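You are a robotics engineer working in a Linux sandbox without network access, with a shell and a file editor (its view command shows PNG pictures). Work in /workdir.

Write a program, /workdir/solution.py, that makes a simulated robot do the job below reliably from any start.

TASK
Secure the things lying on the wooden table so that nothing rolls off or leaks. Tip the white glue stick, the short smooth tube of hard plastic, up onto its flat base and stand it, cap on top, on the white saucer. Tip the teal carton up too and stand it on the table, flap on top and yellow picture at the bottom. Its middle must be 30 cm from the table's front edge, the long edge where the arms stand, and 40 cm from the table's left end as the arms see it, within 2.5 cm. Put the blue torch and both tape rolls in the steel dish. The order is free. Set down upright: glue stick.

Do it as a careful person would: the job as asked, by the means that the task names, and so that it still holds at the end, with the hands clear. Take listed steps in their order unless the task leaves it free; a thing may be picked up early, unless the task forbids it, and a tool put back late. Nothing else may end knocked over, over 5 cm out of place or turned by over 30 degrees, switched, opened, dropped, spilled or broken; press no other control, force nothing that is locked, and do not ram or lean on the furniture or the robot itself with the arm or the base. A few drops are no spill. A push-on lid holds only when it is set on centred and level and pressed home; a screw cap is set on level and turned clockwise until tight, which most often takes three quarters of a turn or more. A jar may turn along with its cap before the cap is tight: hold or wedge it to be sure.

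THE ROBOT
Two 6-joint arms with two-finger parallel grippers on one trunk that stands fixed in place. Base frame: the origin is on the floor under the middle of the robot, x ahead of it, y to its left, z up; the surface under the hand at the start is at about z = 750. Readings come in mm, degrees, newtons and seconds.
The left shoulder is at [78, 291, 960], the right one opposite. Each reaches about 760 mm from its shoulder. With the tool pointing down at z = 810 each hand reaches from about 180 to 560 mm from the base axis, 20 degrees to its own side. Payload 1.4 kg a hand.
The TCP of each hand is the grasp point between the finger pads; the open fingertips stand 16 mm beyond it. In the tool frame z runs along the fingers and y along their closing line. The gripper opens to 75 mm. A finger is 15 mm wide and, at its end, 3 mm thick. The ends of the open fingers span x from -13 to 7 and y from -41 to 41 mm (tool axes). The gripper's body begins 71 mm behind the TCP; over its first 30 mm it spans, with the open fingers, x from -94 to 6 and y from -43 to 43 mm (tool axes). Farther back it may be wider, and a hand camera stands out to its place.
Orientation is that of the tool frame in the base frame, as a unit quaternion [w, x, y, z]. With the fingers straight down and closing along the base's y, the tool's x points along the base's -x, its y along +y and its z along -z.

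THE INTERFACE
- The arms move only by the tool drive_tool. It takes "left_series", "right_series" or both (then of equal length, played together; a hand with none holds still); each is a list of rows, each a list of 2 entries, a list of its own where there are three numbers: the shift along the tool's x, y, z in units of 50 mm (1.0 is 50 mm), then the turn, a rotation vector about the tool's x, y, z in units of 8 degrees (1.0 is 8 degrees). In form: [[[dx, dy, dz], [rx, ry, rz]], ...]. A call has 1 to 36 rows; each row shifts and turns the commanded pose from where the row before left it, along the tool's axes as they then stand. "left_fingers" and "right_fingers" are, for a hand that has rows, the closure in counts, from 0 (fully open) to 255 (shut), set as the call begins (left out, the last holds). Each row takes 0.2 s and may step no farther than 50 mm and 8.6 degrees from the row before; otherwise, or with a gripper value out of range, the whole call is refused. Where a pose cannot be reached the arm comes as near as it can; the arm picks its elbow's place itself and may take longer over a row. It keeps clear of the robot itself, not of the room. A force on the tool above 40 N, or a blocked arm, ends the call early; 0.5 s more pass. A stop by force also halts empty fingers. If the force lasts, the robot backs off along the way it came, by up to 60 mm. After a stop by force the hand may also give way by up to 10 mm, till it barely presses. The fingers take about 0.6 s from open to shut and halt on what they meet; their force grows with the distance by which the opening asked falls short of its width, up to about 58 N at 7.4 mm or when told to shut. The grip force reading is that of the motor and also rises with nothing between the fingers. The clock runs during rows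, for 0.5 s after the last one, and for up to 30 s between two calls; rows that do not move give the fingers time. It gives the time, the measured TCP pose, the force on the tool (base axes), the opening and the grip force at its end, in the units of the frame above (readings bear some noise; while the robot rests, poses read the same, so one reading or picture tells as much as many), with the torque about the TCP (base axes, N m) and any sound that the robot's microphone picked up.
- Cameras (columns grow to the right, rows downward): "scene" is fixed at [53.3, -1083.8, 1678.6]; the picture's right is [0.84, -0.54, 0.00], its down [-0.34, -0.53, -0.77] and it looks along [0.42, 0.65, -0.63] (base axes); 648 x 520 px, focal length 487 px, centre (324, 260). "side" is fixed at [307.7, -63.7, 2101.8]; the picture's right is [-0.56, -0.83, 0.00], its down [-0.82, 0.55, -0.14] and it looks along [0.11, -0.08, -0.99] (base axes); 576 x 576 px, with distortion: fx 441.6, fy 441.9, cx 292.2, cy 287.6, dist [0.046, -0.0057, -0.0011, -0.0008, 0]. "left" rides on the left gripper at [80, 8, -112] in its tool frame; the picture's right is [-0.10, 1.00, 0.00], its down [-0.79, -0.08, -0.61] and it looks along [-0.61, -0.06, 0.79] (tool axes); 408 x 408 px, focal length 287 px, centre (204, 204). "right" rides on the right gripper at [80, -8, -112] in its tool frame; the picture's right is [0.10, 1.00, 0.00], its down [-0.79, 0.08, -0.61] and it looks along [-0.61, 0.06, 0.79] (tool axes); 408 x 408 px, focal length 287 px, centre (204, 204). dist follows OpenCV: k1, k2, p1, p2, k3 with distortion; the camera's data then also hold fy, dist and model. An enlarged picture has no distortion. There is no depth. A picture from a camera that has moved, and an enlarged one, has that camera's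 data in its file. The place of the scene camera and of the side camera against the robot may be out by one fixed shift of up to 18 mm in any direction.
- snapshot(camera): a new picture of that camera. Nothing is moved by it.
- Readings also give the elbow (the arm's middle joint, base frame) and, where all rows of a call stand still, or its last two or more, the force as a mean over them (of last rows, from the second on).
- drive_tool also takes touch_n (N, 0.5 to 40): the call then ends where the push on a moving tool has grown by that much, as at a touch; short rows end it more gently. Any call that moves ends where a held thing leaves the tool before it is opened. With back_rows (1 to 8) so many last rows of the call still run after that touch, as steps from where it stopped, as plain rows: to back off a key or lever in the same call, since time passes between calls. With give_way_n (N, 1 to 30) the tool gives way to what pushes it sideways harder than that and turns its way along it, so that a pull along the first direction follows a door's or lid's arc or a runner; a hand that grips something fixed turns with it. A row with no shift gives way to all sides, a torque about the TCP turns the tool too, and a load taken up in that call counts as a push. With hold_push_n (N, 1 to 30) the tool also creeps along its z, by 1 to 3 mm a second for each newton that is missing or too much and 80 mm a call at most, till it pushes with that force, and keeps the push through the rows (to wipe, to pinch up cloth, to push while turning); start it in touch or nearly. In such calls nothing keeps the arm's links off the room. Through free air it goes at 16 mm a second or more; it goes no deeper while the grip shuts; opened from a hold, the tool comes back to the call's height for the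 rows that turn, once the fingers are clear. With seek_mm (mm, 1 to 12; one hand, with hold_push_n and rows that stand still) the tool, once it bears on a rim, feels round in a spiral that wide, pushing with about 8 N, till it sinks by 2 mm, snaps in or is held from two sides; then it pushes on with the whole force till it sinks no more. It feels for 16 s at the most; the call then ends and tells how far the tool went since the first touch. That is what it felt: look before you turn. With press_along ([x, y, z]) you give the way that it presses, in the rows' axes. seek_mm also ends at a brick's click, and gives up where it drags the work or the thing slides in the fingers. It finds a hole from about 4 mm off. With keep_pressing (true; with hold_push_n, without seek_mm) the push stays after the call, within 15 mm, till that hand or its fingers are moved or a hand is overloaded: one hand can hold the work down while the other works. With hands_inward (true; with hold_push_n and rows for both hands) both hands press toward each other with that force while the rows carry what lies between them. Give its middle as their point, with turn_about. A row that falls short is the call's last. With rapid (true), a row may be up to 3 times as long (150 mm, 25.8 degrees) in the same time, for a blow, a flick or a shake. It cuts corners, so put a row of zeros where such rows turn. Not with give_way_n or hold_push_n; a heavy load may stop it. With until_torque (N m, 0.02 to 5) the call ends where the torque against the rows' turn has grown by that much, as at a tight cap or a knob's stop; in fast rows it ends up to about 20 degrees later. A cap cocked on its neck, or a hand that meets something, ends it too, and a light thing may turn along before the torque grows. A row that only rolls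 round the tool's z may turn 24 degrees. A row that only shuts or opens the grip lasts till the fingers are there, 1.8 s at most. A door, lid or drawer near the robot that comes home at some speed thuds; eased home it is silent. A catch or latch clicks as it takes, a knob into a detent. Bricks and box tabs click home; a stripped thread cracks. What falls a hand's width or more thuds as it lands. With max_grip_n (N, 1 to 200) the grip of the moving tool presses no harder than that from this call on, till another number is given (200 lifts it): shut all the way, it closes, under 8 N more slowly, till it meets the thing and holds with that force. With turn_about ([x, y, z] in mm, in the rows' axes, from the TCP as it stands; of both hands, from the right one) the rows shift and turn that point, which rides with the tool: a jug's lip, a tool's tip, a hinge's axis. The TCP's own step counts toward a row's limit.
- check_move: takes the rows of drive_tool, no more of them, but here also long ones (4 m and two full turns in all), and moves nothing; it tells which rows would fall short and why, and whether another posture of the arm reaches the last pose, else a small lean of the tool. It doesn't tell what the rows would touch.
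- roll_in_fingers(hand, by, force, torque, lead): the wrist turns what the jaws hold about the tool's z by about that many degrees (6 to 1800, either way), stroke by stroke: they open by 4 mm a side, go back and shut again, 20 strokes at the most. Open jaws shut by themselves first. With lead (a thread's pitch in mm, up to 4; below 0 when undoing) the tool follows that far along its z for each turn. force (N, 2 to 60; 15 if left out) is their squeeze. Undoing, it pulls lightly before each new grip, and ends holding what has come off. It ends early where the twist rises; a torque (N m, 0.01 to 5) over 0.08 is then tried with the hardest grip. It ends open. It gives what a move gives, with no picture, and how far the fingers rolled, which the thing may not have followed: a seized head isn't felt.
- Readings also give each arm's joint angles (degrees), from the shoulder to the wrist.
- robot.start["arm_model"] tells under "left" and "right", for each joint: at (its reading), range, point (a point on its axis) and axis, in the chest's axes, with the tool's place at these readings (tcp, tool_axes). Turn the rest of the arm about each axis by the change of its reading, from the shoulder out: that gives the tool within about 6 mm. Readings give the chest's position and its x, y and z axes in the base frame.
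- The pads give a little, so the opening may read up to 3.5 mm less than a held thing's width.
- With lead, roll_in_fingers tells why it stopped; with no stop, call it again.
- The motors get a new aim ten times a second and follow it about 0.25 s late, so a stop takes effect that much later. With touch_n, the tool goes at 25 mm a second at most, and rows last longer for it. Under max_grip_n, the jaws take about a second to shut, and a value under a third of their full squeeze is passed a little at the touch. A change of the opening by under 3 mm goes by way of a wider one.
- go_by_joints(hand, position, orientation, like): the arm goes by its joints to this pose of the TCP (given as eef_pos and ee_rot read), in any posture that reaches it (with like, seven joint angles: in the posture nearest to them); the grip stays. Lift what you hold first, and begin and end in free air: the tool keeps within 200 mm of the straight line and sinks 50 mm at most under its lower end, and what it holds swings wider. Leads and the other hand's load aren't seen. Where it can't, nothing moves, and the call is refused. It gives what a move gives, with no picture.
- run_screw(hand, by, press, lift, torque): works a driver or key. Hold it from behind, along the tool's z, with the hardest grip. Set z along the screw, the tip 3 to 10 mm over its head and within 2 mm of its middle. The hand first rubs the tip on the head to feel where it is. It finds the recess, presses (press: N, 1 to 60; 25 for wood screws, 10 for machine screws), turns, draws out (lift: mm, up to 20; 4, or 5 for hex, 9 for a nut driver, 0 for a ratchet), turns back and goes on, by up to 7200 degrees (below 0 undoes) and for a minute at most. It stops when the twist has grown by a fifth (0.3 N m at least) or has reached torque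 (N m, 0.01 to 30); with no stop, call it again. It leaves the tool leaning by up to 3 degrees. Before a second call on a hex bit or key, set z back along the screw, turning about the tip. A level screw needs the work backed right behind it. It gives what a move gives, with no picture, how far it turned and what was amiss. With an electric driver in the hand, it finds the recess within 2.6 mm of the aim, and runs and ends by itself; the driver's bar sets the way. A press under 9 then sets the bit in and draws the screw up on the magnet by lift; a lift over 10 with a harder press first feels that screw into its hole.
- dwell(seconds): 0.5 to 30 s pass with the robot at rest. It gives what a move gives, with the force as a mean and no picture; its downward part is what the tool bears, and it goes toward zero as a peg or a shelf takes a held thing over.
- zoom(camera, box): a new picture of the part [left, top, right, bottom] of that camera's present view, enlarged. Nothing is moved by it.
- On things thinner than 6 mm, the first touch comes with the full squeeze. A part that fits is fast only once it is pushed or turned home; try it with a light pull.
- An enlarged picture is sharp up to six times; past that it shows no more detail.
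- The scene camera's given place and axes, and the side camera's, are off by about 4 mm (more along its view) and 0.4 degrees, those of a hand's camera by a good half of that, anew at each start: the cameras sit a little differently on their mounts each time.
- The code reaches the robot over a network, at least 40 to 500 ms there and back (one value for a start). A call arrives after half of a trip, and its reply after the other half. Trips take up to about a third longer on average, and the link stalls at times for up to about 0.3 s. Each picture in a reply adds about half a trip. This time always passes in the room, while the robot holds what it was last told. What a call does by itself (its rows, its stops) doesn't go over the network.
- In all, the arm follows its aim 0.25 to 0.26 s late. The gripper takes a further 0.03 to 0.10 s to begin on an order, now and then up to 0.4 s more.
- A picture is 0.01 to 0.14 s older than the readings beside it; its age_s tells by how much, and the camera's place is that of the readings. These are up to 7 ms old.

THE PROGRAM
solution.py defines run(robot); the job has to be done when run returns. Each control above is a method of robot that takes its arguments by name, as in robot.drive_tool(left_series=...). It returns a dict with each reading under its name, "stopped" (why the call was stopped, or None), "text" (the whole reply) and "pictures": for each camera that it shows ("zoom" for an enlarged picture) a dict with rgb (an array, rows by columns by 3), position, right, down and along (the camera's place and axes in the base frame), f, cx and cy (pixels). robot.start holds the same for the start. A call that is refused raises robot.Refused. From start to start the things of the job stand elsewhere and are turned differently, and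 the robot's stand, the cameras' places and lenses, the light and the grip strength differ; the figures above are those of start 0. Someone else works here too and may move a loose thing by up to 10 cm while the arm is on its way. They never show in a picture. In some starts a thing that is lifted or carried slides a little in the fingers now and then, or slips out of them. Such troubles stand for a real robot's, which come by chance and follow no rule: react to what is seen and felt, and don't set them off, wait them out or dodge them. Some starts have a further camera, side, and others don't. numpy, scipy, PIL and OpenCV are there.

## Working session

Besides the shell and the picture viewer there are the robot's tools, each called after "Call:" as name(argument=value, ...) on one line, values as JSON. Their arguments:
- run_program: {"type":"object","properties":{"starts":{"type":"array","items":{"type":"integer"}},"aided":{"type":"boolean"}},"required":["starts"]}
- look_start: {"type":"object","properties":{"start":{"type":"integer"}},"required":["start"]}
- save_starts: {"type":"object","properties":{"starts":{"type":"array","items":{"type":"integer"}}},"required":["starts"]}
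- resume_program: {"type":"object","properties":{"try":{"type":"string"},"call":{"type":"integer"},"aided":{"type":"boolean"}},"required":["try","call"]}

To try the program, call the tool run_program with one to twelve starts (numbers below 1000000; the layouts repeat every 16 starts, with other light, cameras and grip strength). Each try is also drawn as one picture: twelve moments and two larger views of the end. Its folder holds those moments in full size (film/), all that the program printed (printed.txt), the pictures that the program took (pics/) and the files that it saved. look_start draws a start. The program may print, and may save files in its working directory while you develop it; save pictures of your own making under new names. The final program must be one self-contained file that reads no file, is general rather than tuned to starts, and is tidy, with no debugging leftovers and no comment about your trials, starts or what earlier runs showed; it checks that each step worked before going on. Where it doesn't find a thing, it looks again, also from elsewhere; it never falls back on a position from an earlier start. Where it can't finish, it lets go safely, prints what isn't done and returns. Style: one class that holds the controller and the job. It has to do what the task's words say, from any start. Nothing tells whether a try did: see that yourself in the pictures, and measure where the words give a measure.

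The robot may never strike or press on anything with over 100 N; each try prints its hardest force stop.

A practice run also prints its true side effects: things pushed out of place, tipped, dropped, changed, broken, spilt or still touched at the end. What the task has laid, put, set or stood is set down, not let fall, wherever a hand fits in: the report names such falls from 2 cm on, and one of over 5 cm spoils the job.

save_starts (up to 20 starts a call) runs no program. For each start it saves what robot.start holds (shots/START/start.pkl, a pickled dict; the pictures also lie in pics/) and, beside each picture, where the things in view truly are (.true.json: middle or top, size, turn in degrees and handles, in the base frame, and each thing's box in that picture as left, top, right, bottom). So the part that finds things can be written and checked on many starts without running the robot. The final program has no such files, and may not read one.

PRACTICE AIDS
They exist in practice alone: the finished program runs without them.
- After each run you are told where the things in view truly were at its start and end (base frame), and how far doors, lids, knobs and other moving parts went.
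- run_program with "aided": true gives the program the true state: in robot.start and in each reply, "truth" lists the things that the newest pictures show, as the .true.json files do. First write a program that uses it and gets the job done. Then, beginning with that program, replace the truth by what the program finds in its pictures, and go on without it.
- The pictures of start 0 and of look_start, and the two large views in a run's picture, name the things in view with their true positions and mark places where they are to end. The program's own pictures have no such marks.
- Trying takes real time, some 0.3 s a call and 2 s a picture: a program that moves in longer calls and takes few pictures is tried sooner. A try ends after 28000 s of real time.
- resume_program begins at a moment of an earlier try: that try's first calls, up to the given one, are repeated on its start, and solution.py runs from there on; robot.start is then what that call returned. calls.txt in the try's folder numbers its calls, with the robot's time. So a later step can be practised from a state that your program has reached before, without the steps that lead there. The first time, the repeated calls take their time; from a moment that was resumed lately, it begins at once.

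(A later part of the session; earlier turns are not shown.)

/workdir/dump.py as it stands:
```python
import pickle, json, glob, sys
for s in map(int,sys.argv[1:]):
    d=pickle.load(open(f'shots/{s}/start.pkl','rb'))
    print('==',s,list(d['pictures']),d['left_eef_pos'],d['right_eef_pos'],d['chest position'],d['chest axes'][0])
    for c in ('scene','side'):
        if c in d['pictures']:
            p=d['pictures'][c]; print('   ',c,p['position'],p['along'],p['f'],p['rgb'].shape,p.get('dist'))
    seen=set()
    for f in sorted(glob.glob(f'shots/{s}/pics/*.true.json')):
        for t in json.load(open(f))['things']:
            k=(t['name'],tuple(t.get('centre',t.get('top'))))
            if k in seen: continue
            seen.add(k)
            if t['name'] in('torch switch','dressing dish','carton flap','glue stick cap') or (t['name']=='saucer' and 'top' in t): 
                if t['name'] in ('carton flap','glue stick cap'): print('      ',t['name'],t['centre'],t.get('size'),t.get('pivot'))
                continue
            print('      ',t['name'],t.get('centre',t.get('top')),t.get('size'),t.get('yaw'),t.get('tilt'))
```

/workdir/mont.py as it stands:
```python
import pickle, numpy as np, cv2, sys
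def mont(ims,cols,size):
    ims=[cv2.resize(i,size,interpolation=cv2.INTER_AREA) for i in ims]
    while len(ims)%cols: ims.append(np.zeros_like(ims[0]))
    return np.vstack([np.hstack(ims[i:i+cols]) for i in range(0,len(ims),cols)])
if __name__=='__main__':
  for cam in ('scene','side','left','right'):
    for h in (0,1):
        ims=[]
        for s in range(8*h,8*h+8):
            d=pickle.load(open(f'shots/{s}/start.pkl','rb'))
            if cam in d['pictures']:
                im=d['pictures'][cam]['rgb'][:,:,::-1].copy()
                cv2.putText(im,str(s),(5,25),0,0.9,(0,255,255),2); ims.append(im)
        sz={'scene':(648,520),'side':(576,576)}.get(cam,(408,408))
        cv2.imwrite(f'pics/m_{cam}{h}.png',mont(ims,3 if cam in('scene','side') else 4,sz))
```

View /workdir/pics/m_scene0.png

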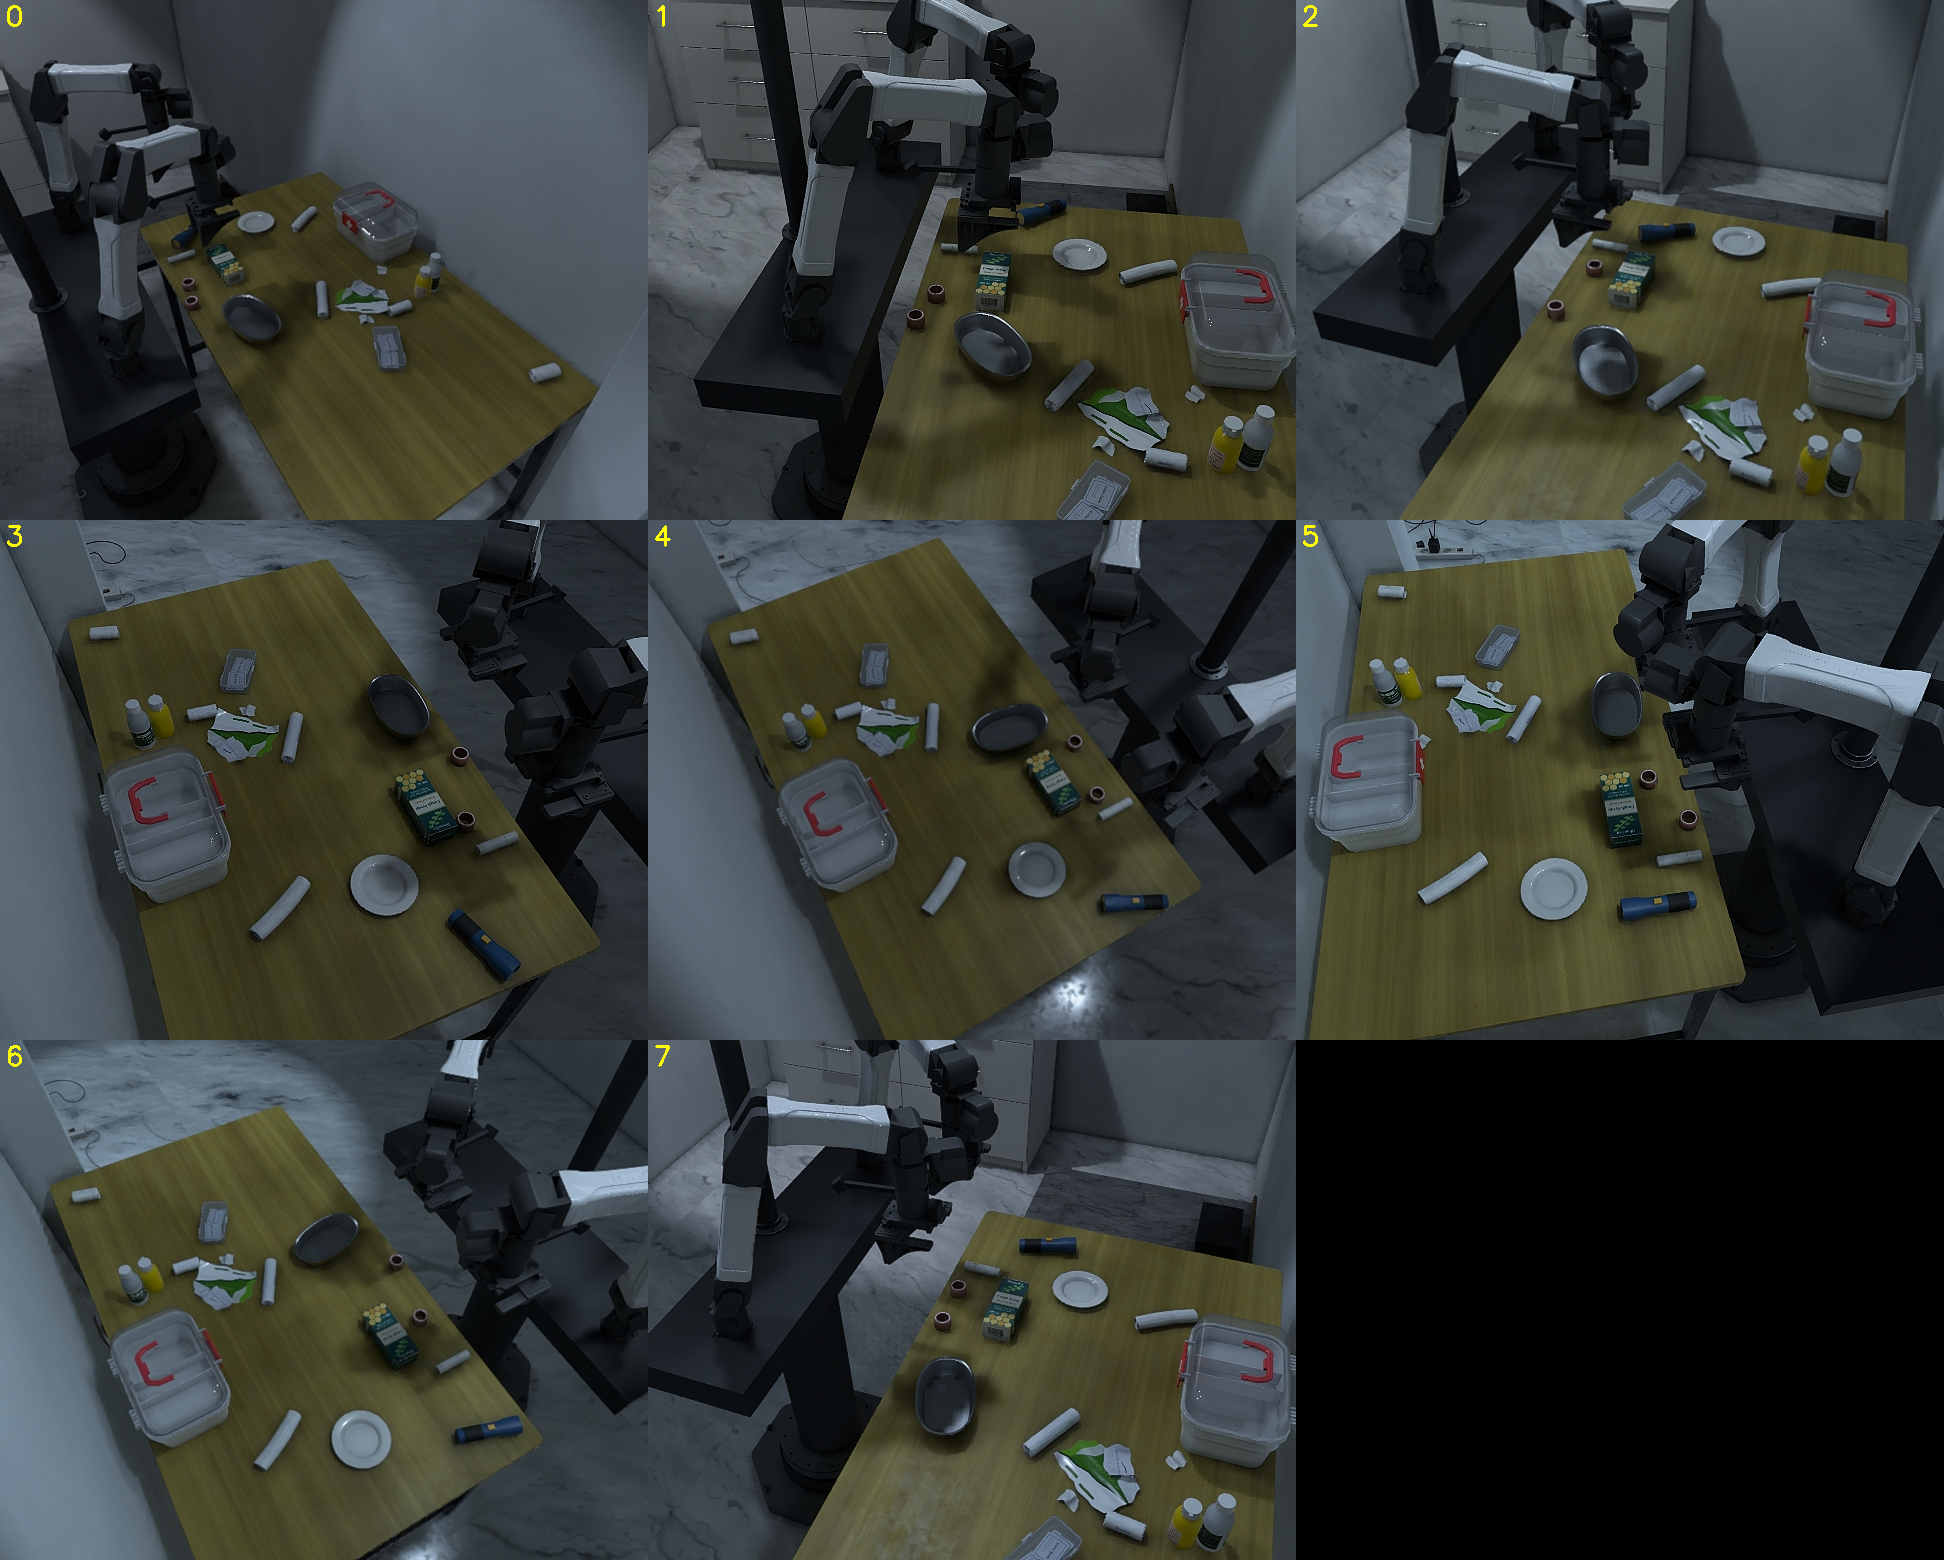

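View /workdir/pics/m_scene1.png

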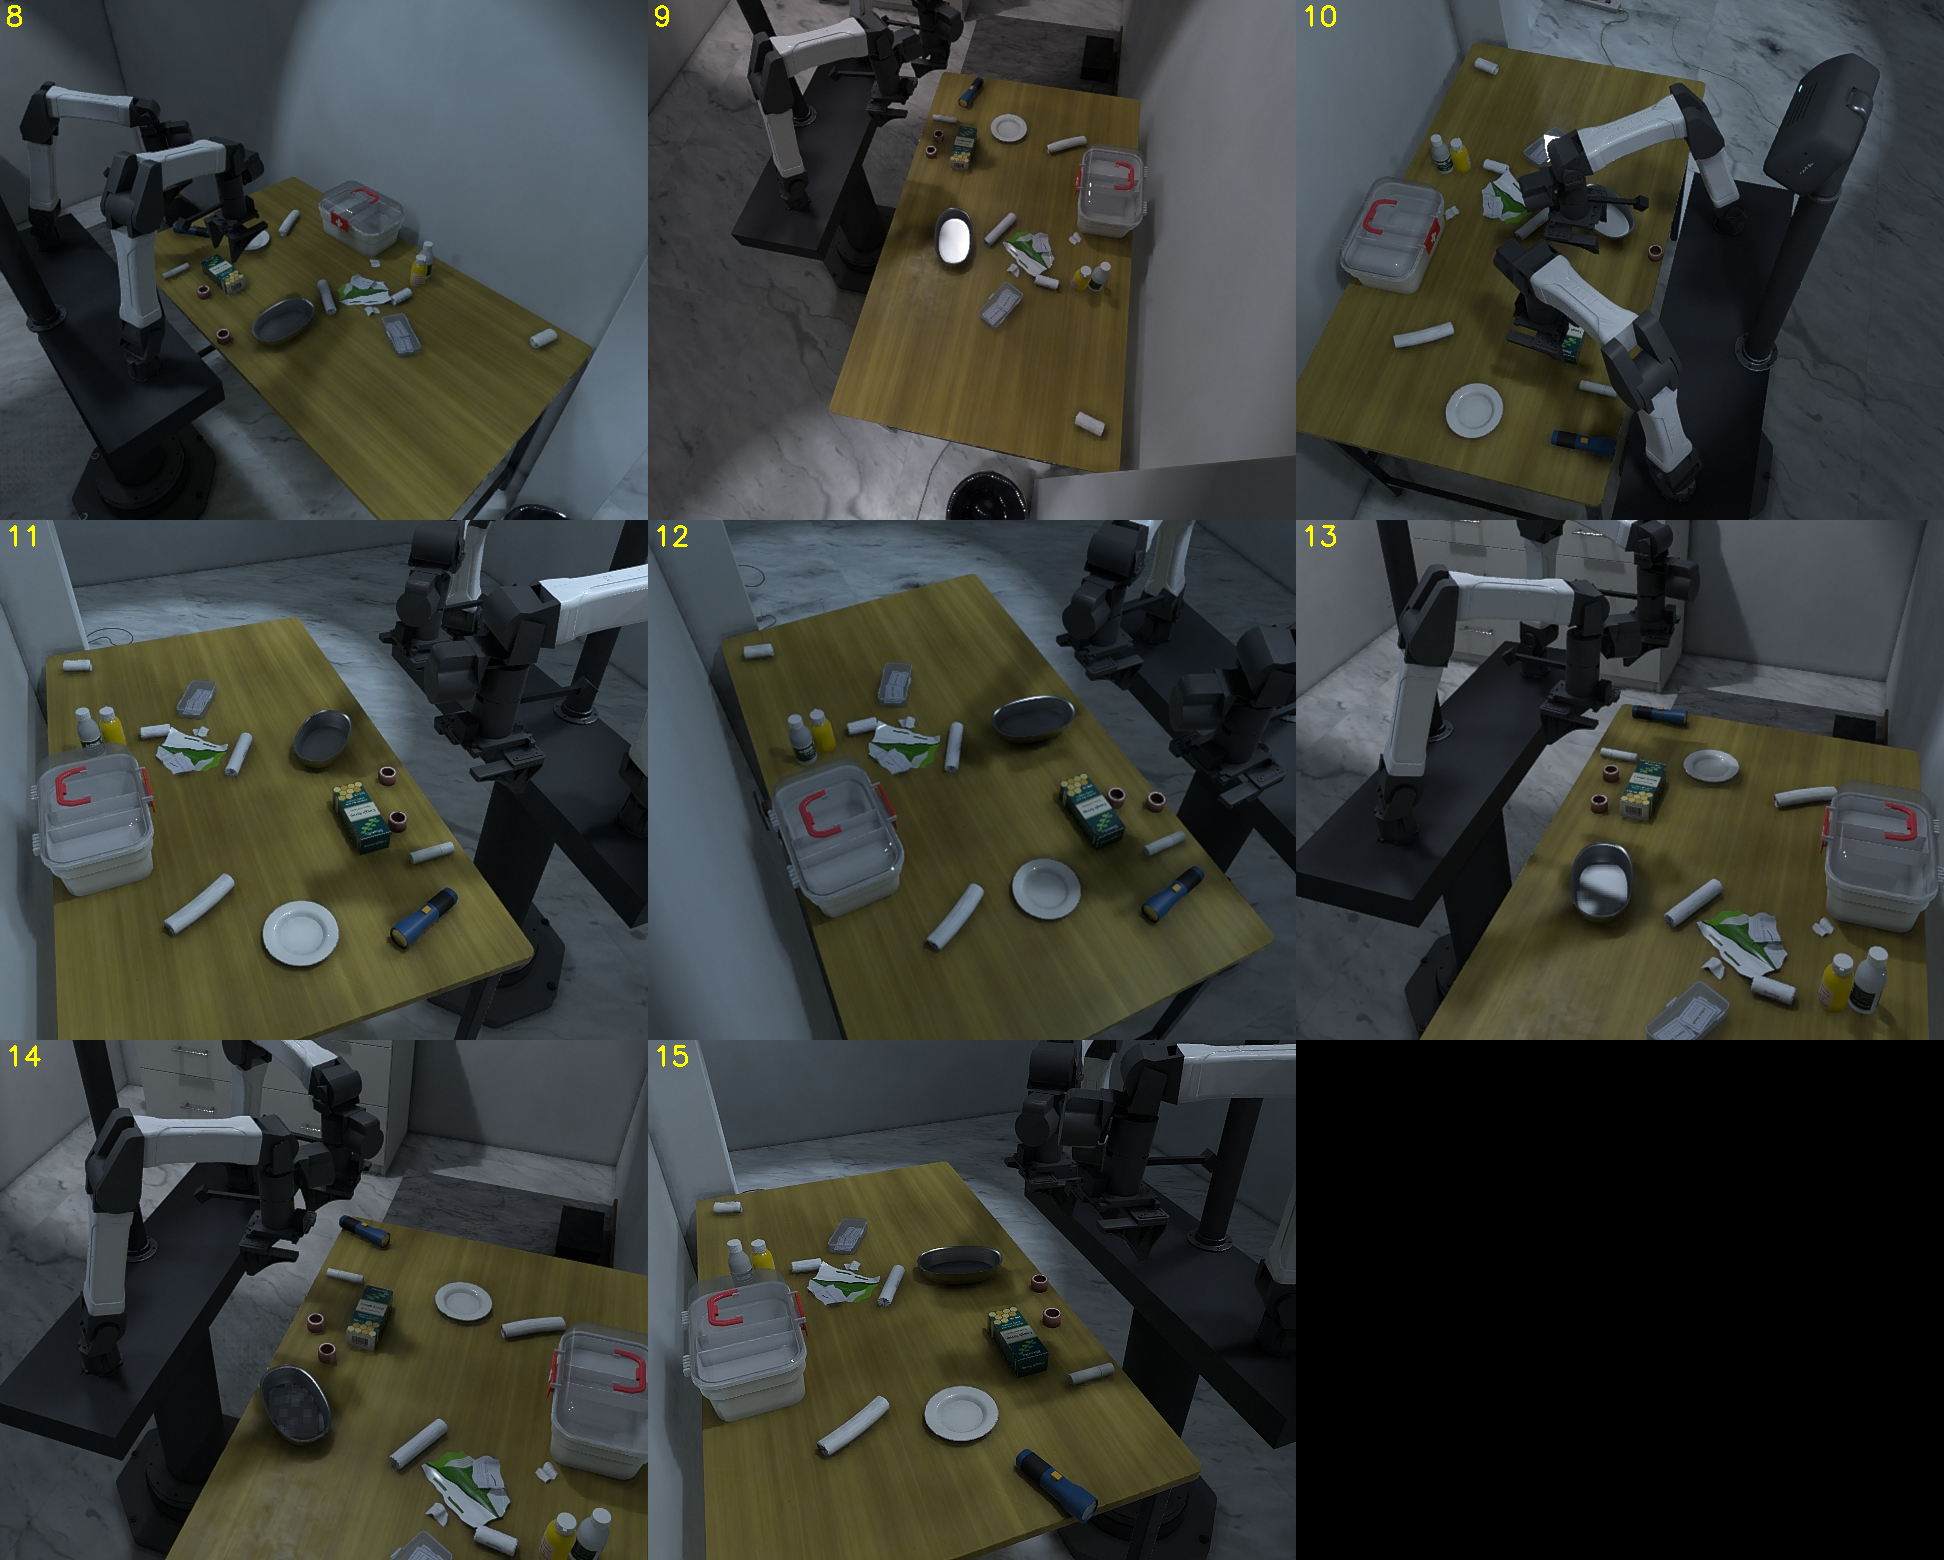

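View /workdir/pics/m_left0.png

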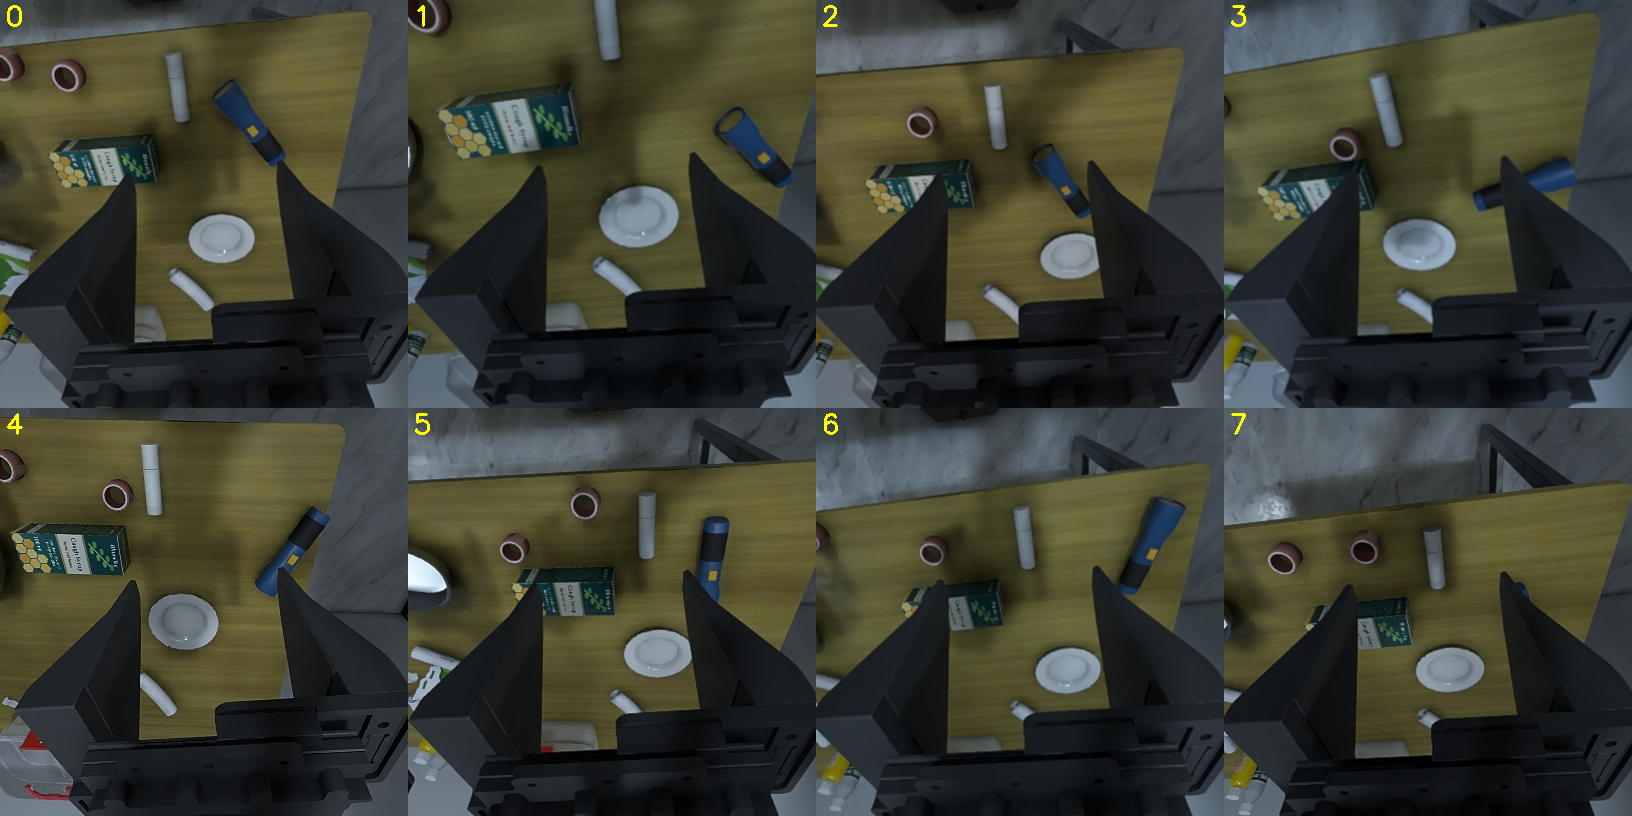

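```bash
mkdir -p /workdir/dev && cd /workdir && mv dump.py mont.py dev/ && cat > dev/pnp.py <<'E'
import pickle, json, numpy as np, sys
from scipy.optimize import least_squares
from scipy.spatial.transform import Rotation as Rot
def camR(p): 
    R=np.array([p['right'],p['down'],p['along']],float).T
    u,_,v=np.linalg.svd(R); return u@v
def proj(P,pos,R,p):
    q=(P-pos)@R; x=q[:,0]/q[:,2]; y=q[:,1]/q[:,2]
    if p.get('dist') is not None:
        k1,k2,p1,p2,k3=p['dist']; r2=x*x+y*y; g=1+k1*r2+k2*r2*r2
        x,y=x*g+2*p1*x*y+p2*(r2+2*x*x), y*g+p1*(r2+2*y*y)+2*p2*x*y
    return np.c_[p['cx']+p['f']*x,p['cy']+p.get('fy',p['f'])*y]
a=np.linspace(0,2*np.pi,48,endpoint=False)
def pts(t):
    n=t['name']; 
    if 'centre' not in t or 'box' not in t: return None
    c=np.array(t['centre'])
    if n=='plaster tape roll' and t['tilt']<3:
        c=c+[0,0,.5]
        return np.vstack([c+np.c_[18*np.cos(a),18*np.sin(a),0*a+h] for h in(-12.5,12.5)])
    if n=='saucer': return np.vstack([c+np.c_[60*np.cos(a),60*np.sin(a),0*a+h] for h in(6,9)]+[c+np.c_[30*np.cos(a),30*np.sin(a),0*a-9]])
    if n in('glue stick','glue stick cap') and t['tilt']==90:
        y=np.radians(t['yaw']-90); d=np.array([np.cos(y),np.sin(y),0]); e=np.array([-d[1],d[0],0]); L=t['size'][2]/2
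        return np.vstack([c+s*L*d+10*np.outer(np.cos(a),e)+10*np.outer(np.sin(a),[0,0,1]) for s in(-1,1)])
    if n=='cough syrup carton' and t['tilt']==90:
        y=np.radians(t['yaw']); Rz=Rot.from_euler('z',y).as_matrix()
        return c+np.array([[i*29,j*71,k*21] for i in(-1,1) for j in(-1,1) for k in(-1,1)])@Rz.T
def solve(p,things,prior=(30,10)):
    H,W=p['rgb'].shape[:2] if 'rgb' in p else p['shape']
    R0=camR(p); p0=np.array(p['position'],float)
    obs=[(pts(t),np.array(t['box'],float)) for t in things if pts(t) is not None]
    def res(x):
        R=Rot.from_rotvec(np.radians(x[3:])).as_matrix()@R0; r=[]
        for P,b in obs:
            uv=proj(P,p0+x[:3],R,p); bb=np.r_[uv.min(0),uv.max(0)]
            ok=np.array([b[0]>0,b[1]>0,b[2]<W-1,b[3]<H-1])
            if ok.all(): r+=list((bb-b-np.array([.5,.5,-.5,-.5])))
        return np.r_[r,x[:3]/prior[0]*.5,x[3:]/prior[1]*.5]
    s=least_squares(res,np.zeros(6),loss='soft_l1')
    n=len(s.fun)-6
    return s.x,n,np.sqrt(np.mean(s.fun[:-6]**2)) if n else 0, s
if __name__=='__main__':
  np.set_printoptions(precision=1,suppress=True,linewidth=200)
  for cam in ('left','right','scene','side'):
    for s in range(16):
        d=pickle.load(open(f'shots/{s}/start.pkl','rb')); p=d['pictures'][cam]
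        x,n,rms,S=solve(p,json.load(open(f'shots/{s}/pics/000_{cam}.true.json'))['things'],(30,10) if cam in('left','right') else (30,.4))
        ex=''
        if cam in('left','right'):
            tcp=np.array(d[cam+'_eef_pos']); v=tcp-p['position']
            ex=x[:3]+Rot.from_rotvec(np.radians(x[3:])).apply(v)-v
        print(cam,s,x,n,round(rms,2),'tcp err',ex)
E
python3 dev/pnp.py
```

```text
left 0 [-2.   0.1  7.2 -0.5  1.3  0.7] 20 3.96 tcp err [-4.4 -0.   5.5]
left 1 [ 1.2 24.   1.6 -1.  -0.3 -2.5] 8 0.36 tcp err [ 1.3 18.6  2.3]
left 2 [  4.1 -15.4  18.    3.8   2.    3.1] 20 3.74 tcp err [ 0.3 -3.6 15.1]
left 3 [-1.9  4.1  7.4 -0.9 -0.2 -3.2] 20 4.13 tcp err [-2.  -2.1  7.9]
left 4 [ 13.8 -19.3  24.9   0.8   5.4   6.6] 20 4.07 tcp err [ 3.6 -8.9 17.6]
left 5 [-10.4 -10.5   5.6  -2.5  -0.6   2.6] 24 3.77 tcp err [ -8.8 -11.8   6.8]
left 6 [ 2.8 11.6  4.8 -0.7  2.1 -1.2] 20 3.76 tcp err [-1.6  8.6  2.1]
left 7 [-8.3 -1.2 -5.4  0.8 -2.4 -0.5] 24 3.7 tcp err [-3.8 -0.3 -2.1]
left 8 [-4.2 -8.3  8.2  0.6 -1.5 -1.8] 20 4.72 tcp err [-1.6 -9.7 10.2]
left 9 [ 2.2  0.4 -3.3  2.7  0.1  1.6] 24 3.83 tcp err [ 2.1  7.9 -3.6]
left 10 [ 35.4 -20.5  28.3   5.9   6.3  -4.7] 12 5.84 tcp err [ 22.2 -14.5  19.6]
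left 11 [-4.6 -2.2  0.2 -0.5  0.  -0.8] 20 4.37 tcp err [-4.8 -4.2  0.3]
left 12 [ 3.5 -7.2 10.5  2.1  2.   3.3] 24 3.79 tcp err [-0.2  1.3  7.6]
left 13 [  2.9 -13.2   0.2   4.5  -1.    2.4] 16 5.97 tcp err [ 4.9 -1.1  1.5]
left 14 [-6.8  1.4  5.4  1.7 -1.3 -2.4] 24 3.71 tcp err [-4.6  1.5  6.9]
left 15 [-14.  -10.4   1.7  -0.6  -4.4  -3.3] 20 3.91 tcp err [ -6.3 -16.3   8.1]
right 0 [-14.5   9.9  -3.6  -1.3  -3.7  -4.5] 12 4.44 tcp err [-7.1  1.1  1.7]
right 1 [-25.4  -5.2 -11.1  -1.8  -3.4   1.7] 8 8.59 tcp err [-19.3  -6.   -6.4]
right 2 [-4.8 -6.7 18.5 -1.2 -2.7  1.6] 4 0.05 tcp err [ 0.1 -6.8 22.1]
right 3 [ 6.  13.1 16.4 -5.8  2.4 -2. ] 20 3.8 tcp err [ 1.3 -1.  12.9]
right 4 [-18.8   9.9  -6.5   0.1  -5.2  -2.3] 24 9.34 tcp err [-8.7  6.8  1.2]
right 5 [-1.  -7.6  8.4 -3.4  0.7 -1.2] 20 10.56 tcp err [ -2.2 -15.9   7.2]
right 6 [-5.8 12.8  2.7 -1.7 -0.8 -0.1] 20 3.42 tcp err [-4.2  9.3  3.7]
right 7 [-14.3   6.9   1.6  -0.5  -2.2   0.8] 20 3.64 tcp err [-10.2   7.    4.7]
right 8 [-23.4   2.9  -0.3  -0.7  -4.2  -0.1] 12 4.6 tcp err [-15.4   1.4   5.7]
right 9 [-25.9  15.2  -0.3   0.2  -5.   -0.6] 20 3.4 tcp err [-16.4  14.8   7. ]
right 10 [-5.  -6.4  8.7 -3.5  0.6  3. ] 4 0.01 tcp err [-6.4 -9.   7.5]
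right 11 [-25.4  18.    5.4  -3.2  -5.1   3.3] 20 3.5 tcp err [-16.3  16.9  12.6]
right 12 [-13.9  -3.    1.9   3.4  -1.3  -2.2] 16 6.98 tcp err [-10.9   0.4   4.4]
right 13 [11.8 -5.7  5.5 -2.9  4.3 -3.5] 12 0.58 tcp err [  3.5 -16.   -0.3]
right 14 [-12.9  -5.   -3.7  -0.6  -2.1   2.5] 24 12.49 tcp err [-9.3 -2.6 -0.8]
right 15 [-15.9  20.7 -10.4  -3.7  -6.   -1.5] 16 11.4 tcp err [-4.7 11.7 -1.6]
scene 0 [ 5.2 -4.9 17.2 -0.2 -0.1  0.4] 24 1.45 tcp err 
scene 1 [16.4  3.8  0.5 -0.   0.1 -0.1] 24 1.73 tcp err 
scene 2 [16.3 -5.8  5.6  0.1  0.2  0.3] 24 1.82 tcp err 
scene 3 [-1.5 -0.6  7.  -0.  -1.   0.4] 24 2.09 tcp err 
scene 4 [ 7.8 -4.4 12.  -0.  -0.4  0. ] 24 1.75 tcp err 
scene 5 [-16.2  -3.1   7.    0.3  -0.4   0.2] 24 2.44 tcp err 
scene 6 [-15.    6.7  15.6   0.2  -0.3   0.1] 24 1.77 tcp err 
scene 7 [ 10.6 -11.1  11.7   0.   -0.3   0.1] 24 1.8 tcp err 
scene 8 [ -2.8 -12.2  22.2  -0.1  -0.4   0.1] 24 3.13 tcp err 
scene 9 [ -1.6 -18.7  18.6   0.1   0.1  -0.1] 24 1.28 tcp err 
scene 10 [-22.6   6.1  16.8   0.3  -0.3  -0.3] 20 7.27 tcp err 
scene 11 [-19.9  -3.7  18.9   0.2  -0.1   0.1] 24 2.04 tcp err 
scene 12 [ 5.2 -4.4  7.9 -0.1 -0.7  0.2] 24 1.93 tcp err 
scene 13 [17.2  1.6 -4.3  0.2 -0.   0.2] 24 1.7 tcp err 
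scene 14 [ 2.   8.3  8.9  0.2 -0.2  0.4] 24 1.89 tcp err 
scene 15 [-21.1 -11.5   5.2  -0.   -0.4   0.1] 24 2.21 tcp err 
side 0 [12.1  7.5 16.6 -0.1  0.   0.1] 24 3.16 tcp err 
side 1 [ 5.2 12.9 14.1 -0.1 -0.   0.4] 24 3.67 tcp err 
side 2 [19.3  3.1 12.8  0.1 -0.1  0.2] 20 1.94 tcp err 
side 3 [ 7.7 -7.1 13.6  0.1 -0.3  0.4] 24 1.52 tcp err 
side 4 [17.3 -9.6  8.8  0.1  0.1  0.2] 24 1.95 tcp err 
side 5 [-6.5  1.  10.6 -0.1 -0.1 -0.2] 24 1.52 tcp err 
side 6 [ 0.  -6.4 10.8  0.   0.1 -0. ] 24 1.24 tcp err 
side 7 [ 0.7 -6.6  7.8  0.  -0.2 -0.2] 24 1.42 tcp err 
side 8 [ 8.4  1.5 15.8 -0.1 -0.   0.1] 24 1.44 tcp err 
side 9 [-17.7  -5.5  21.   -0.1  -0.3   0.1] 24 1.3 tcp err 
side 10 [-11.5   8.7   9.4   0.1   0.1   0.3] 24 2.7 tcp err 
side 11 [-10.  -15.   13.   -0.1   0.   -0. ] 24 1.15 tcp err 
side 12 [  8.7 -13.6  20.   -0.1  -0.2   0. ] 24 1.36 tcp err 
side 13 [12.3  5.8 20.7  0.1 -0.3  0.2] 24 1.46 tcp err 
side 14 [ 3.2  7.5 18.3  0.1 -0.1 -0.2] 24 1.37 tcp err 
side 15 [-12.5   1.    9.    0.   -0.   -0.2] 24 1.3 tcp err 
```

```bash
cd /workdir && cat > dev/t1.py <<'E'
import sys; sys.path.insert(0,'dev')
from pnp import *
np.set_printoptions(precision=1,suppress=True,linewidth=200)
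for s,cam in((5,'left'),(9,'left'),(3,'scene'),(12,'side')):
    d=pickle.load(open(f'shots/{s}/start.pkl','rb')); p=d['pictures'][cam]
    th=json.load(open(f'shots/{s}/pics/000_{cam}.true.json'))['things']
    x,n,rms,S=solve(p,th)
    R=Rot.from_rotvec(np.radians(x[3:])).as_matrix()@camR(p)
    for t in th:
        P=pts(t)
        if P is None: continue
        uv=proj(P,p['position']+x[:3],R,p); print(s,t['name'],np.r_[uv.min(0),uv.max(0)]-t['box'],t['box'])
E
python3 dev/t1.py
cat > solution.py <<'E'
import pickle
def run(robot):
    out={}
    for cam,box in (('scene',[340,200,560,420]),('scene',[440,300,548,408]),('left',[130,20,330,220]),('left',[200,70,280,160]),('left',[0,0,408,408])):
        r=robot.zoom(camera=cam,box=box)
        p=r['pictures']['zoom']; print({k:(v if k!='rgb' else v.shape) for k,v in p.items()}); print(r['text']); print(list(r))
    r=robot.snapshot(camera='side'); print(r['text'],list(r))
    r=robot.drive_tool(left_series=[[[0,0,0.2],[0,0,0]]]*3,left_fingers=150); print(r['text'],list(r),list(r['pictures']))
    r=robot.check_move(left_series=[[[-8,0,0],[0,0,0]]]); print(r)
    r=robot.dwell(seconds=0.5); print(r['text'],list(r),list(r.get('pictures',[])))
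    r=robot.go_by_joints(hand='left',position=[300,300,950],orientation=[0,0,1,0]); print(r['text'],list(r))
E
```

```text
5 glue stick [ -0.2 -17.6   0.1  -0.1] [231, 109, 247, 151]
5 cough syrup carton [ 0.3 -0.1  1.  -0.3] [103, 158, 207, 208]
5 plaster tape roll [0.2 1.  0.5 0. ] [162, 76, 193, 113]
5 plaster tape roll [ 0.1  0.1  0.9 -0.1] [91, 124, 122, 156]
5 glue stick cap [-0.2  0.4 -0.7 -0.1] [231, 84, 248, 111]
5 saucer [-0.8 -0.9 -0.5  0.3] [216, 222, 284, 269]
9 glue stick [ -1.5 -17.3  -0.8   0.5] [195, 115, 215, 161]
9 cough syrup carton [ 1.  -0.7 -0.3  1.4] [58, 171, 179, 230]
9 plaster tape roll [ 0.1 -2.1  1.7 -0.3] [58, 114, 95, 150]
9 plaster tape roll [ 0.5 -0.7  1.1  0.6] [121, 114, 154, 150]
9 glue stick cap [-0.3  1.1 -0.1  1. ] [193, 89, 212, 118]
9 saucer [-0.5 -0.7 -0.4 -0.1] [180, 226, 253, 277]
3 glue stick [-1.1 -3.8  7.4 -0.3] [475, 316, 507, 336]
3 cough syrup carton [ 0.5  0.4 -0.   0.8] [393, 249, 457, 327]
3 plaster tape roll [-1.5 -0.1 -0.3  1.1] [456, 291, 476, 313]
3 plaster tape roll [ 0.6 -0.3  0.1  1. ] [450, 227, 470, 247]
3 glue stick cap [-2.  -0.3 -0.6  0.5] [502, 311, 519, 325]
3 saucer [ 0.8 -0.1 -0.2 -0.5] [350, 334, 419, 396]
12 glue stick [-0.  -4.1  2.5 -0.5] [426, 318, 443, 337]
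12 cough syrup carton [0.2 0.6 0.3 0.3] [364, 301, 415, 345]
12 plaster tape roll [0.2 0.3 0.  0.6] [415, 291, 429, 303]
12 plaster tape roll [-0.7  0.2  0.7  0.4] [393, 299, 405, 311]
12 glue stick cap [-0.5 -0.2 -0.9  1.3] [437, 312, 448, 321]
12 saucer [-0.4  0.2  0.4 -1.3] [368, 365, 407, 407]
```

Call:
run_program(starts=[5], aided=true)

```text
start 5: the program ran to its end; ended at 7 s after 10 calls; force stops 0; side effects: none; picture: runs/002_start5/film.png
truly, at the start (base frame, mm): glue stick middle [314.0, 118.0, 760.0], turned -90.0 degrees; saucer top [543.0, 140.0, 755.0], turned -179.0 degrees; cough syrup carton middle [400.0, 1.0, 771.0], turned 0.0 degrees; table top top [715.0, -250.0, 750.0], turned -90.0 degrees; pocket torch middle [366.0, 204.0, 767.0], turned 0.0 degrees; dressing dish top [364.0, -257.0, 754.0], turned 82.0 degrees; plaster tape roll middle [275.0, 43.0, 762.0], turned 98.0 degrees; plaster tape roll middle [332.0, -63.0, 762.0], turned 73.0 degrees; glue stick cap middle [282.0, 118.0, 760.0], turned -90.0 degrees; torch switch middle [369.0, 204.0, 784.0], slid to 0.0 (shut 0.0, open 8.0); carton flap middle [400.0, 73.0, 771.0], turned to -0.0 degrees (shut 0.0, open 88.0); steel dressing dish middle [364.0, -257.0, 769.0], turned 82.0 degrees; saucer middle [543.0, 140.0, 759.0], turned -179.0 degrees; long wrapped bandage middle [566.0, -266.0, 762.0]
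truly, at the end (base frame, mm): glue stick middle [314.0, 118.0, 760.0], turned -90.0 degrees; saucer top [543.0, 140.0, 755.0], turned -179.0 degrees; cough syrup carton middle [400.0, 1.0, 771.0], turned 0.0 degrees; table top top [715.0, -250.0, 750.0], turned -90.0 degrees; pocket torch middle [366.0, 204.0, 767.0], turned 0.0 degrees; dressing dish top [364.0, -257.0, 754.0], turned 82.0 degrees; plaster tape roll middle [275.0, 43.0, 762.0], turned 98.0 degrees; plaster tape roll middle [332.0, -63.0, 762.0], turned 73.0 degrees; torch switch middle [369.0, 204.0, 784.0], slid to 0.0 (shut 0.0, open 8.0); glue stick cap middle [282.0, 118.0, 760.0], turned -90.0 degrees; steel dressing dish middle [364.0, -257.0, 769.0], turned 82.0 degrees; carton flap middle [400.0, 73.0, 771.0], turned to -0.0 degrees (shut 0.0, open 88.0); saucer middle [543.0, 140.0, 759.0], turned -179.0 degrees; long wrapped bandage middle [566.0, -266.0, 762.0]
truly, parts that move: torch switch slides from 0 (shut) to 8 (open) mm: 0 at the start, 0 to 0 on the way, 0 at the end; carton flap turns from 0 (shut) to 88 (open) degrees: -0 at the start, -0 to -0 on the way, -0 at the end
ntre': [543.0, 140.0, 759.0], 'size': [120.0, 120.0, 18.0], 'yaw': -179.0, 'tilt': 0, 'foot_top_z': [750.0, 768.0]}, {'name': 'long wrapped bandage', 'centre': [566.0, -266.0, 762.0], 'corners': [[607.0, -220.0, 765.0], [585.0, -207.0, 760.0], [526.0, -312.0, 760.0], [548.0, -324.0, 760.0]], 'top_z': 775.0}], 'pictures': {}}
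clock: 5.5
left_eef_pos: [252.6, 100.7, 977.7]
left_ee_rot: [-0.004, 0.002, 1.0, -0.002]
left_ft_force: [1.7, -2.4, 1.3]
left_mean force: [1.96, -1.72, 1.49]
left_torque: [0.03, 0.04, -0.02]
left_width: 31.2
left_grip_force: 0.0
left_joint angles: [39.9, 8.3, 0.0, 96.3, 75.6, 89.6, 39.6]
left_elbow: [103.9, 264.6, 1220.0]
right_eef_pos: [258.8, -90.0, 1002.1]
right_ee_rot: [0.004, -0.001, 1.0, 0.001]
right_ft_force: [-0.7, 0.9, 0.0]
right_mean force: [-0.17, 0.19, 0.17]
right_torque: [-0.03, 0.01, 0.0]
right_width: 74.9
right_grip_force: 0.0
right_joint angles: [41.0, 10.4, 0.0, 88.0, 81.0, 90.2, 40.9]
right_elbow: [109.7, -254.4, 1221.1]
chest position: [-0.2, -0.1, 960.0]
chest axes: [[1.0, 0.0, 0.0], [0.0, 1.0, 0.0], [0.0, 0.0, 1.0]] ['stopped', 'text', 'clock', 'left_eef_pos', 'left_ee_rot', 'left_ft_force', 'left_mean force', 'left_torque', 'left_width', 'left_grip_force', 'left_joint angles', 'left_elbow', 'right_eef_pos', 'right_ee_rot', 'right_ft_force', 'right_mean force', 'right_torque', 'right_width', 'right_grip_force', 'right_joint angles', 'right_elbow', 'chest position', 'chest axes', 'truth', 'pictures'] []
clock: 7.0
left_eef_pos: [302.7, 299.3, 949.9]
left_ee_rot: [0.002, -0.003, 1.0, -0.001]
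left_ft_force: [3.2, -0.2, 2.0]
left_torque: [-0.02, -0.02, 0.1]
left_width: 31.2
left_grip_force: 0.1
left_joint angles: [0.0, 3.5, 0.0, 107.8, 68.6, 89.9, 0.3]
left_elbow: [97.5, 299.4, 1223.3]
right_eef_pos: [258.7, -90.0, 1002.0]
right_ee_rot: [0.004, -0.001, 1.0, 0.001]
right_ft_force: [-1.0, 0.1, 0.4]
right_torque: [-0.01, -0.03, -0.03]
right_width: 74.9
right_grip_force: 0.0
right_joint angles: [41.0, 10.5, 0.0, 88.0, 81.0, 90.2, 40.9]
right_elbow: [109.7, -254.4, 1221.1]
chest position: [-0.2, -0.1, 960.0]
chest axes: [[1.0, 0.0001, 0.0], [-0.0001, 1.0, 0.0], [0.0, 0.0, 1.0]] ['stopped', 'text', 'clock', 'left_eef_pos', 'left_ee_rot', 'left_ft_force', 'left_torque', 'left_width', 'left_grip_force', 'left_joint angles', 'left_elbow', 'right_eef_pos', 'right_ee_rot', 'right_ft_force', 'right_torque', 'right_width', 'right_grip_force', 'right_joint angles', 'right_elbow', 'chest position', 'chest axes', 'truth', 'pictures']
```

```bash
cd /workdir && ls -R runs/002_start5 | head -50; cat runs/002_start5/calls.txt | cut -c1-200; grep -a -A2 "^{'position" runs/002_start5/printed.txt | cut -c1-420; grep -a "check\|fall" runs/002_start5/printed.txt | cut -c1-500
```

```text
runs/002_start5:
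calls.txt
film
film.png
pics
printed.txt
solution.py

runs/002_start5/film:
00_0s.png
01_0s.png
02_0s.png
03_6s.png
04_6s.png
05_6s.png
06_6s.png
07_6s.png
08_6s.png
09_7s.png
10_7s.png
11_7s.png

runs/002_start5/pics:
000_left.json
000_left.png
000_right.json
000_right.png
000_scene.json
000_scene.png
000_side.json
000_side.png
001_zoom.json
001_zoom.png
002_zoom.json
002_zoom.png
003_zoom.json
003_zoom.png
004_zoom.json
004_zoom.png
005_zoom.json
005_zoom.png
006_side.json
006_side.png
1 0.2 s zoom
2 0.6 s zoom
3 1.1 s zoom
4 1.5 s zoom
5 2.0 s zoom
6 2.4 s snapshot
7 3.9 s drive_tool
8 4.2 s check_move
9 5.5 s dwell
10 7.0 s go_by_joints
{'position': array([ 508.3,  600.2, 1749.4]), 'right': array([-0.9864,  0.1642,  0.    ]), 'down': array([ 0.1352,  0.812 , -0.5678]), 'along': array([-0.0932, -0.5601, -0.8232]), 'f': 1408.8, 'cx': 26.2, 'cy': 141.8, 'age_s': 0.077, 'rgb': (520, 648, 3)}
2.36 times; it has an f, cx and cy of its own
['stopped', 'text', '2.36 times; it has an f, cx and cy of its own', 'truth', 'pictures']
{'position': array([ 508.3,  600.2, 1749.4]), 'right': array([-0.9864,  0.1642,  0.    ]), 'down': array([ 0.1352,  0.812 , -0.5678]), 'along': array([-0.0932, -0.5601, -0.8232]), 'f': 2869.8, 'cx': -494.5, 'cy': -192.6, 'age_s': 0.076, 'rgb': (520, 648, 3)}
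4.82 times; it has an f, cx and cy of its own
['stopped', 'text', '4.82 times; it has an f, cx and cy of its own', 'truth', 'pictures']
{'position': array([ 173.7,  110. , 1118.6]), 'right': array([ 0.1018,  0.9948, -0.0064]), 'down': array([ 0.7897, -0.077 ,  0.6087]), 'along': array([ 0.605 , -0.067 , -0.7934]), 'f': 585.7, 'cx': 151.0, 'cy': 375.4, 'age_s': 0.035, 'rgb': (408, 408, 3)}
2.04 times; it has an f, cx and cy of its own
['stopped', 'text', '2.04 times; it has an f, cx and cy of its own', 'truth', 'pictures']
{'position': array([ 173.7,  110. , 1118.6]), 'right': array([ 0.1018,  0.9948, -0.0064]), 'down': array([ 0.7897, -0.077 ,  0.6087]), 'along': array([ 0.605 , -0.067 , -0.7934]), 'f': 1301.6, 'cx': 40.8, 'cy': 607.5, 'age_s': 0.053, 'rgb': (408, 408, 3)}
4.53 times; it has an f, cx and cy of its own
['stopped', 'text', '4.53 times; it has an f, cx and cy of its own', 'truth', 'pictures']
{'position': array([ 173.7,  110. , 1118.6]), 'right': array([ 0.1018,  0.9948, -0.0064]), 'down': array([ 0.7897, -0.077 ,  0.6087]), 'along': array([ 0.605 , -0.067 , -0.7934]), 'f': 287.1, 'cx': 204.0, 'cy': 204.0, 'age_s': 0.055, 'rgb': (408, 408, 3)}
1.00 times; it has an f, cx and cy of its own
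['stopped', 'text', '1.00 times; it has an f, cx and cy of its own', 'truth', 'pictures']
{'stopped': None, 'text': 'left hand would fall short: row 1 (row 1: joint 4 at its end (1 is at the shoulder); short by 250.0 mm and 0.0 degrees; no clear posture reaches the last pose from here)', 'left hand would fall short': 'row 1 (row 1: joint 4 at its end (1 is at the shoulder); short by 250.0 mm and 0.0 degrees; no clear posture reaches the last pose from here)', 'truth': [{'name': 'glue stick', 'centre': [314.0, 118.0, 760.0], 'size': [20.0, 20.0, 73.0], 'yaw': -90.0, 'tilt': 90, 'foot_
```

```bash
cd /workdir && python3 -c "
import cv2,numpy as np
d='runs/002_start5/pics/'
a=[cv2.imread(d+'00%d_zoom.png'%i) for i in (1,2,3,4,5)]
top=np.hstack(a[:2]); b=np.hstack(a[2:]); b=np.pad(b,((0,0),(0,top.shape[1]-b.shape[1]),(0,0)))
cv2.imwrite('pics/t.png',np.vstack([top,b]))"
```

```text
(no output)
```

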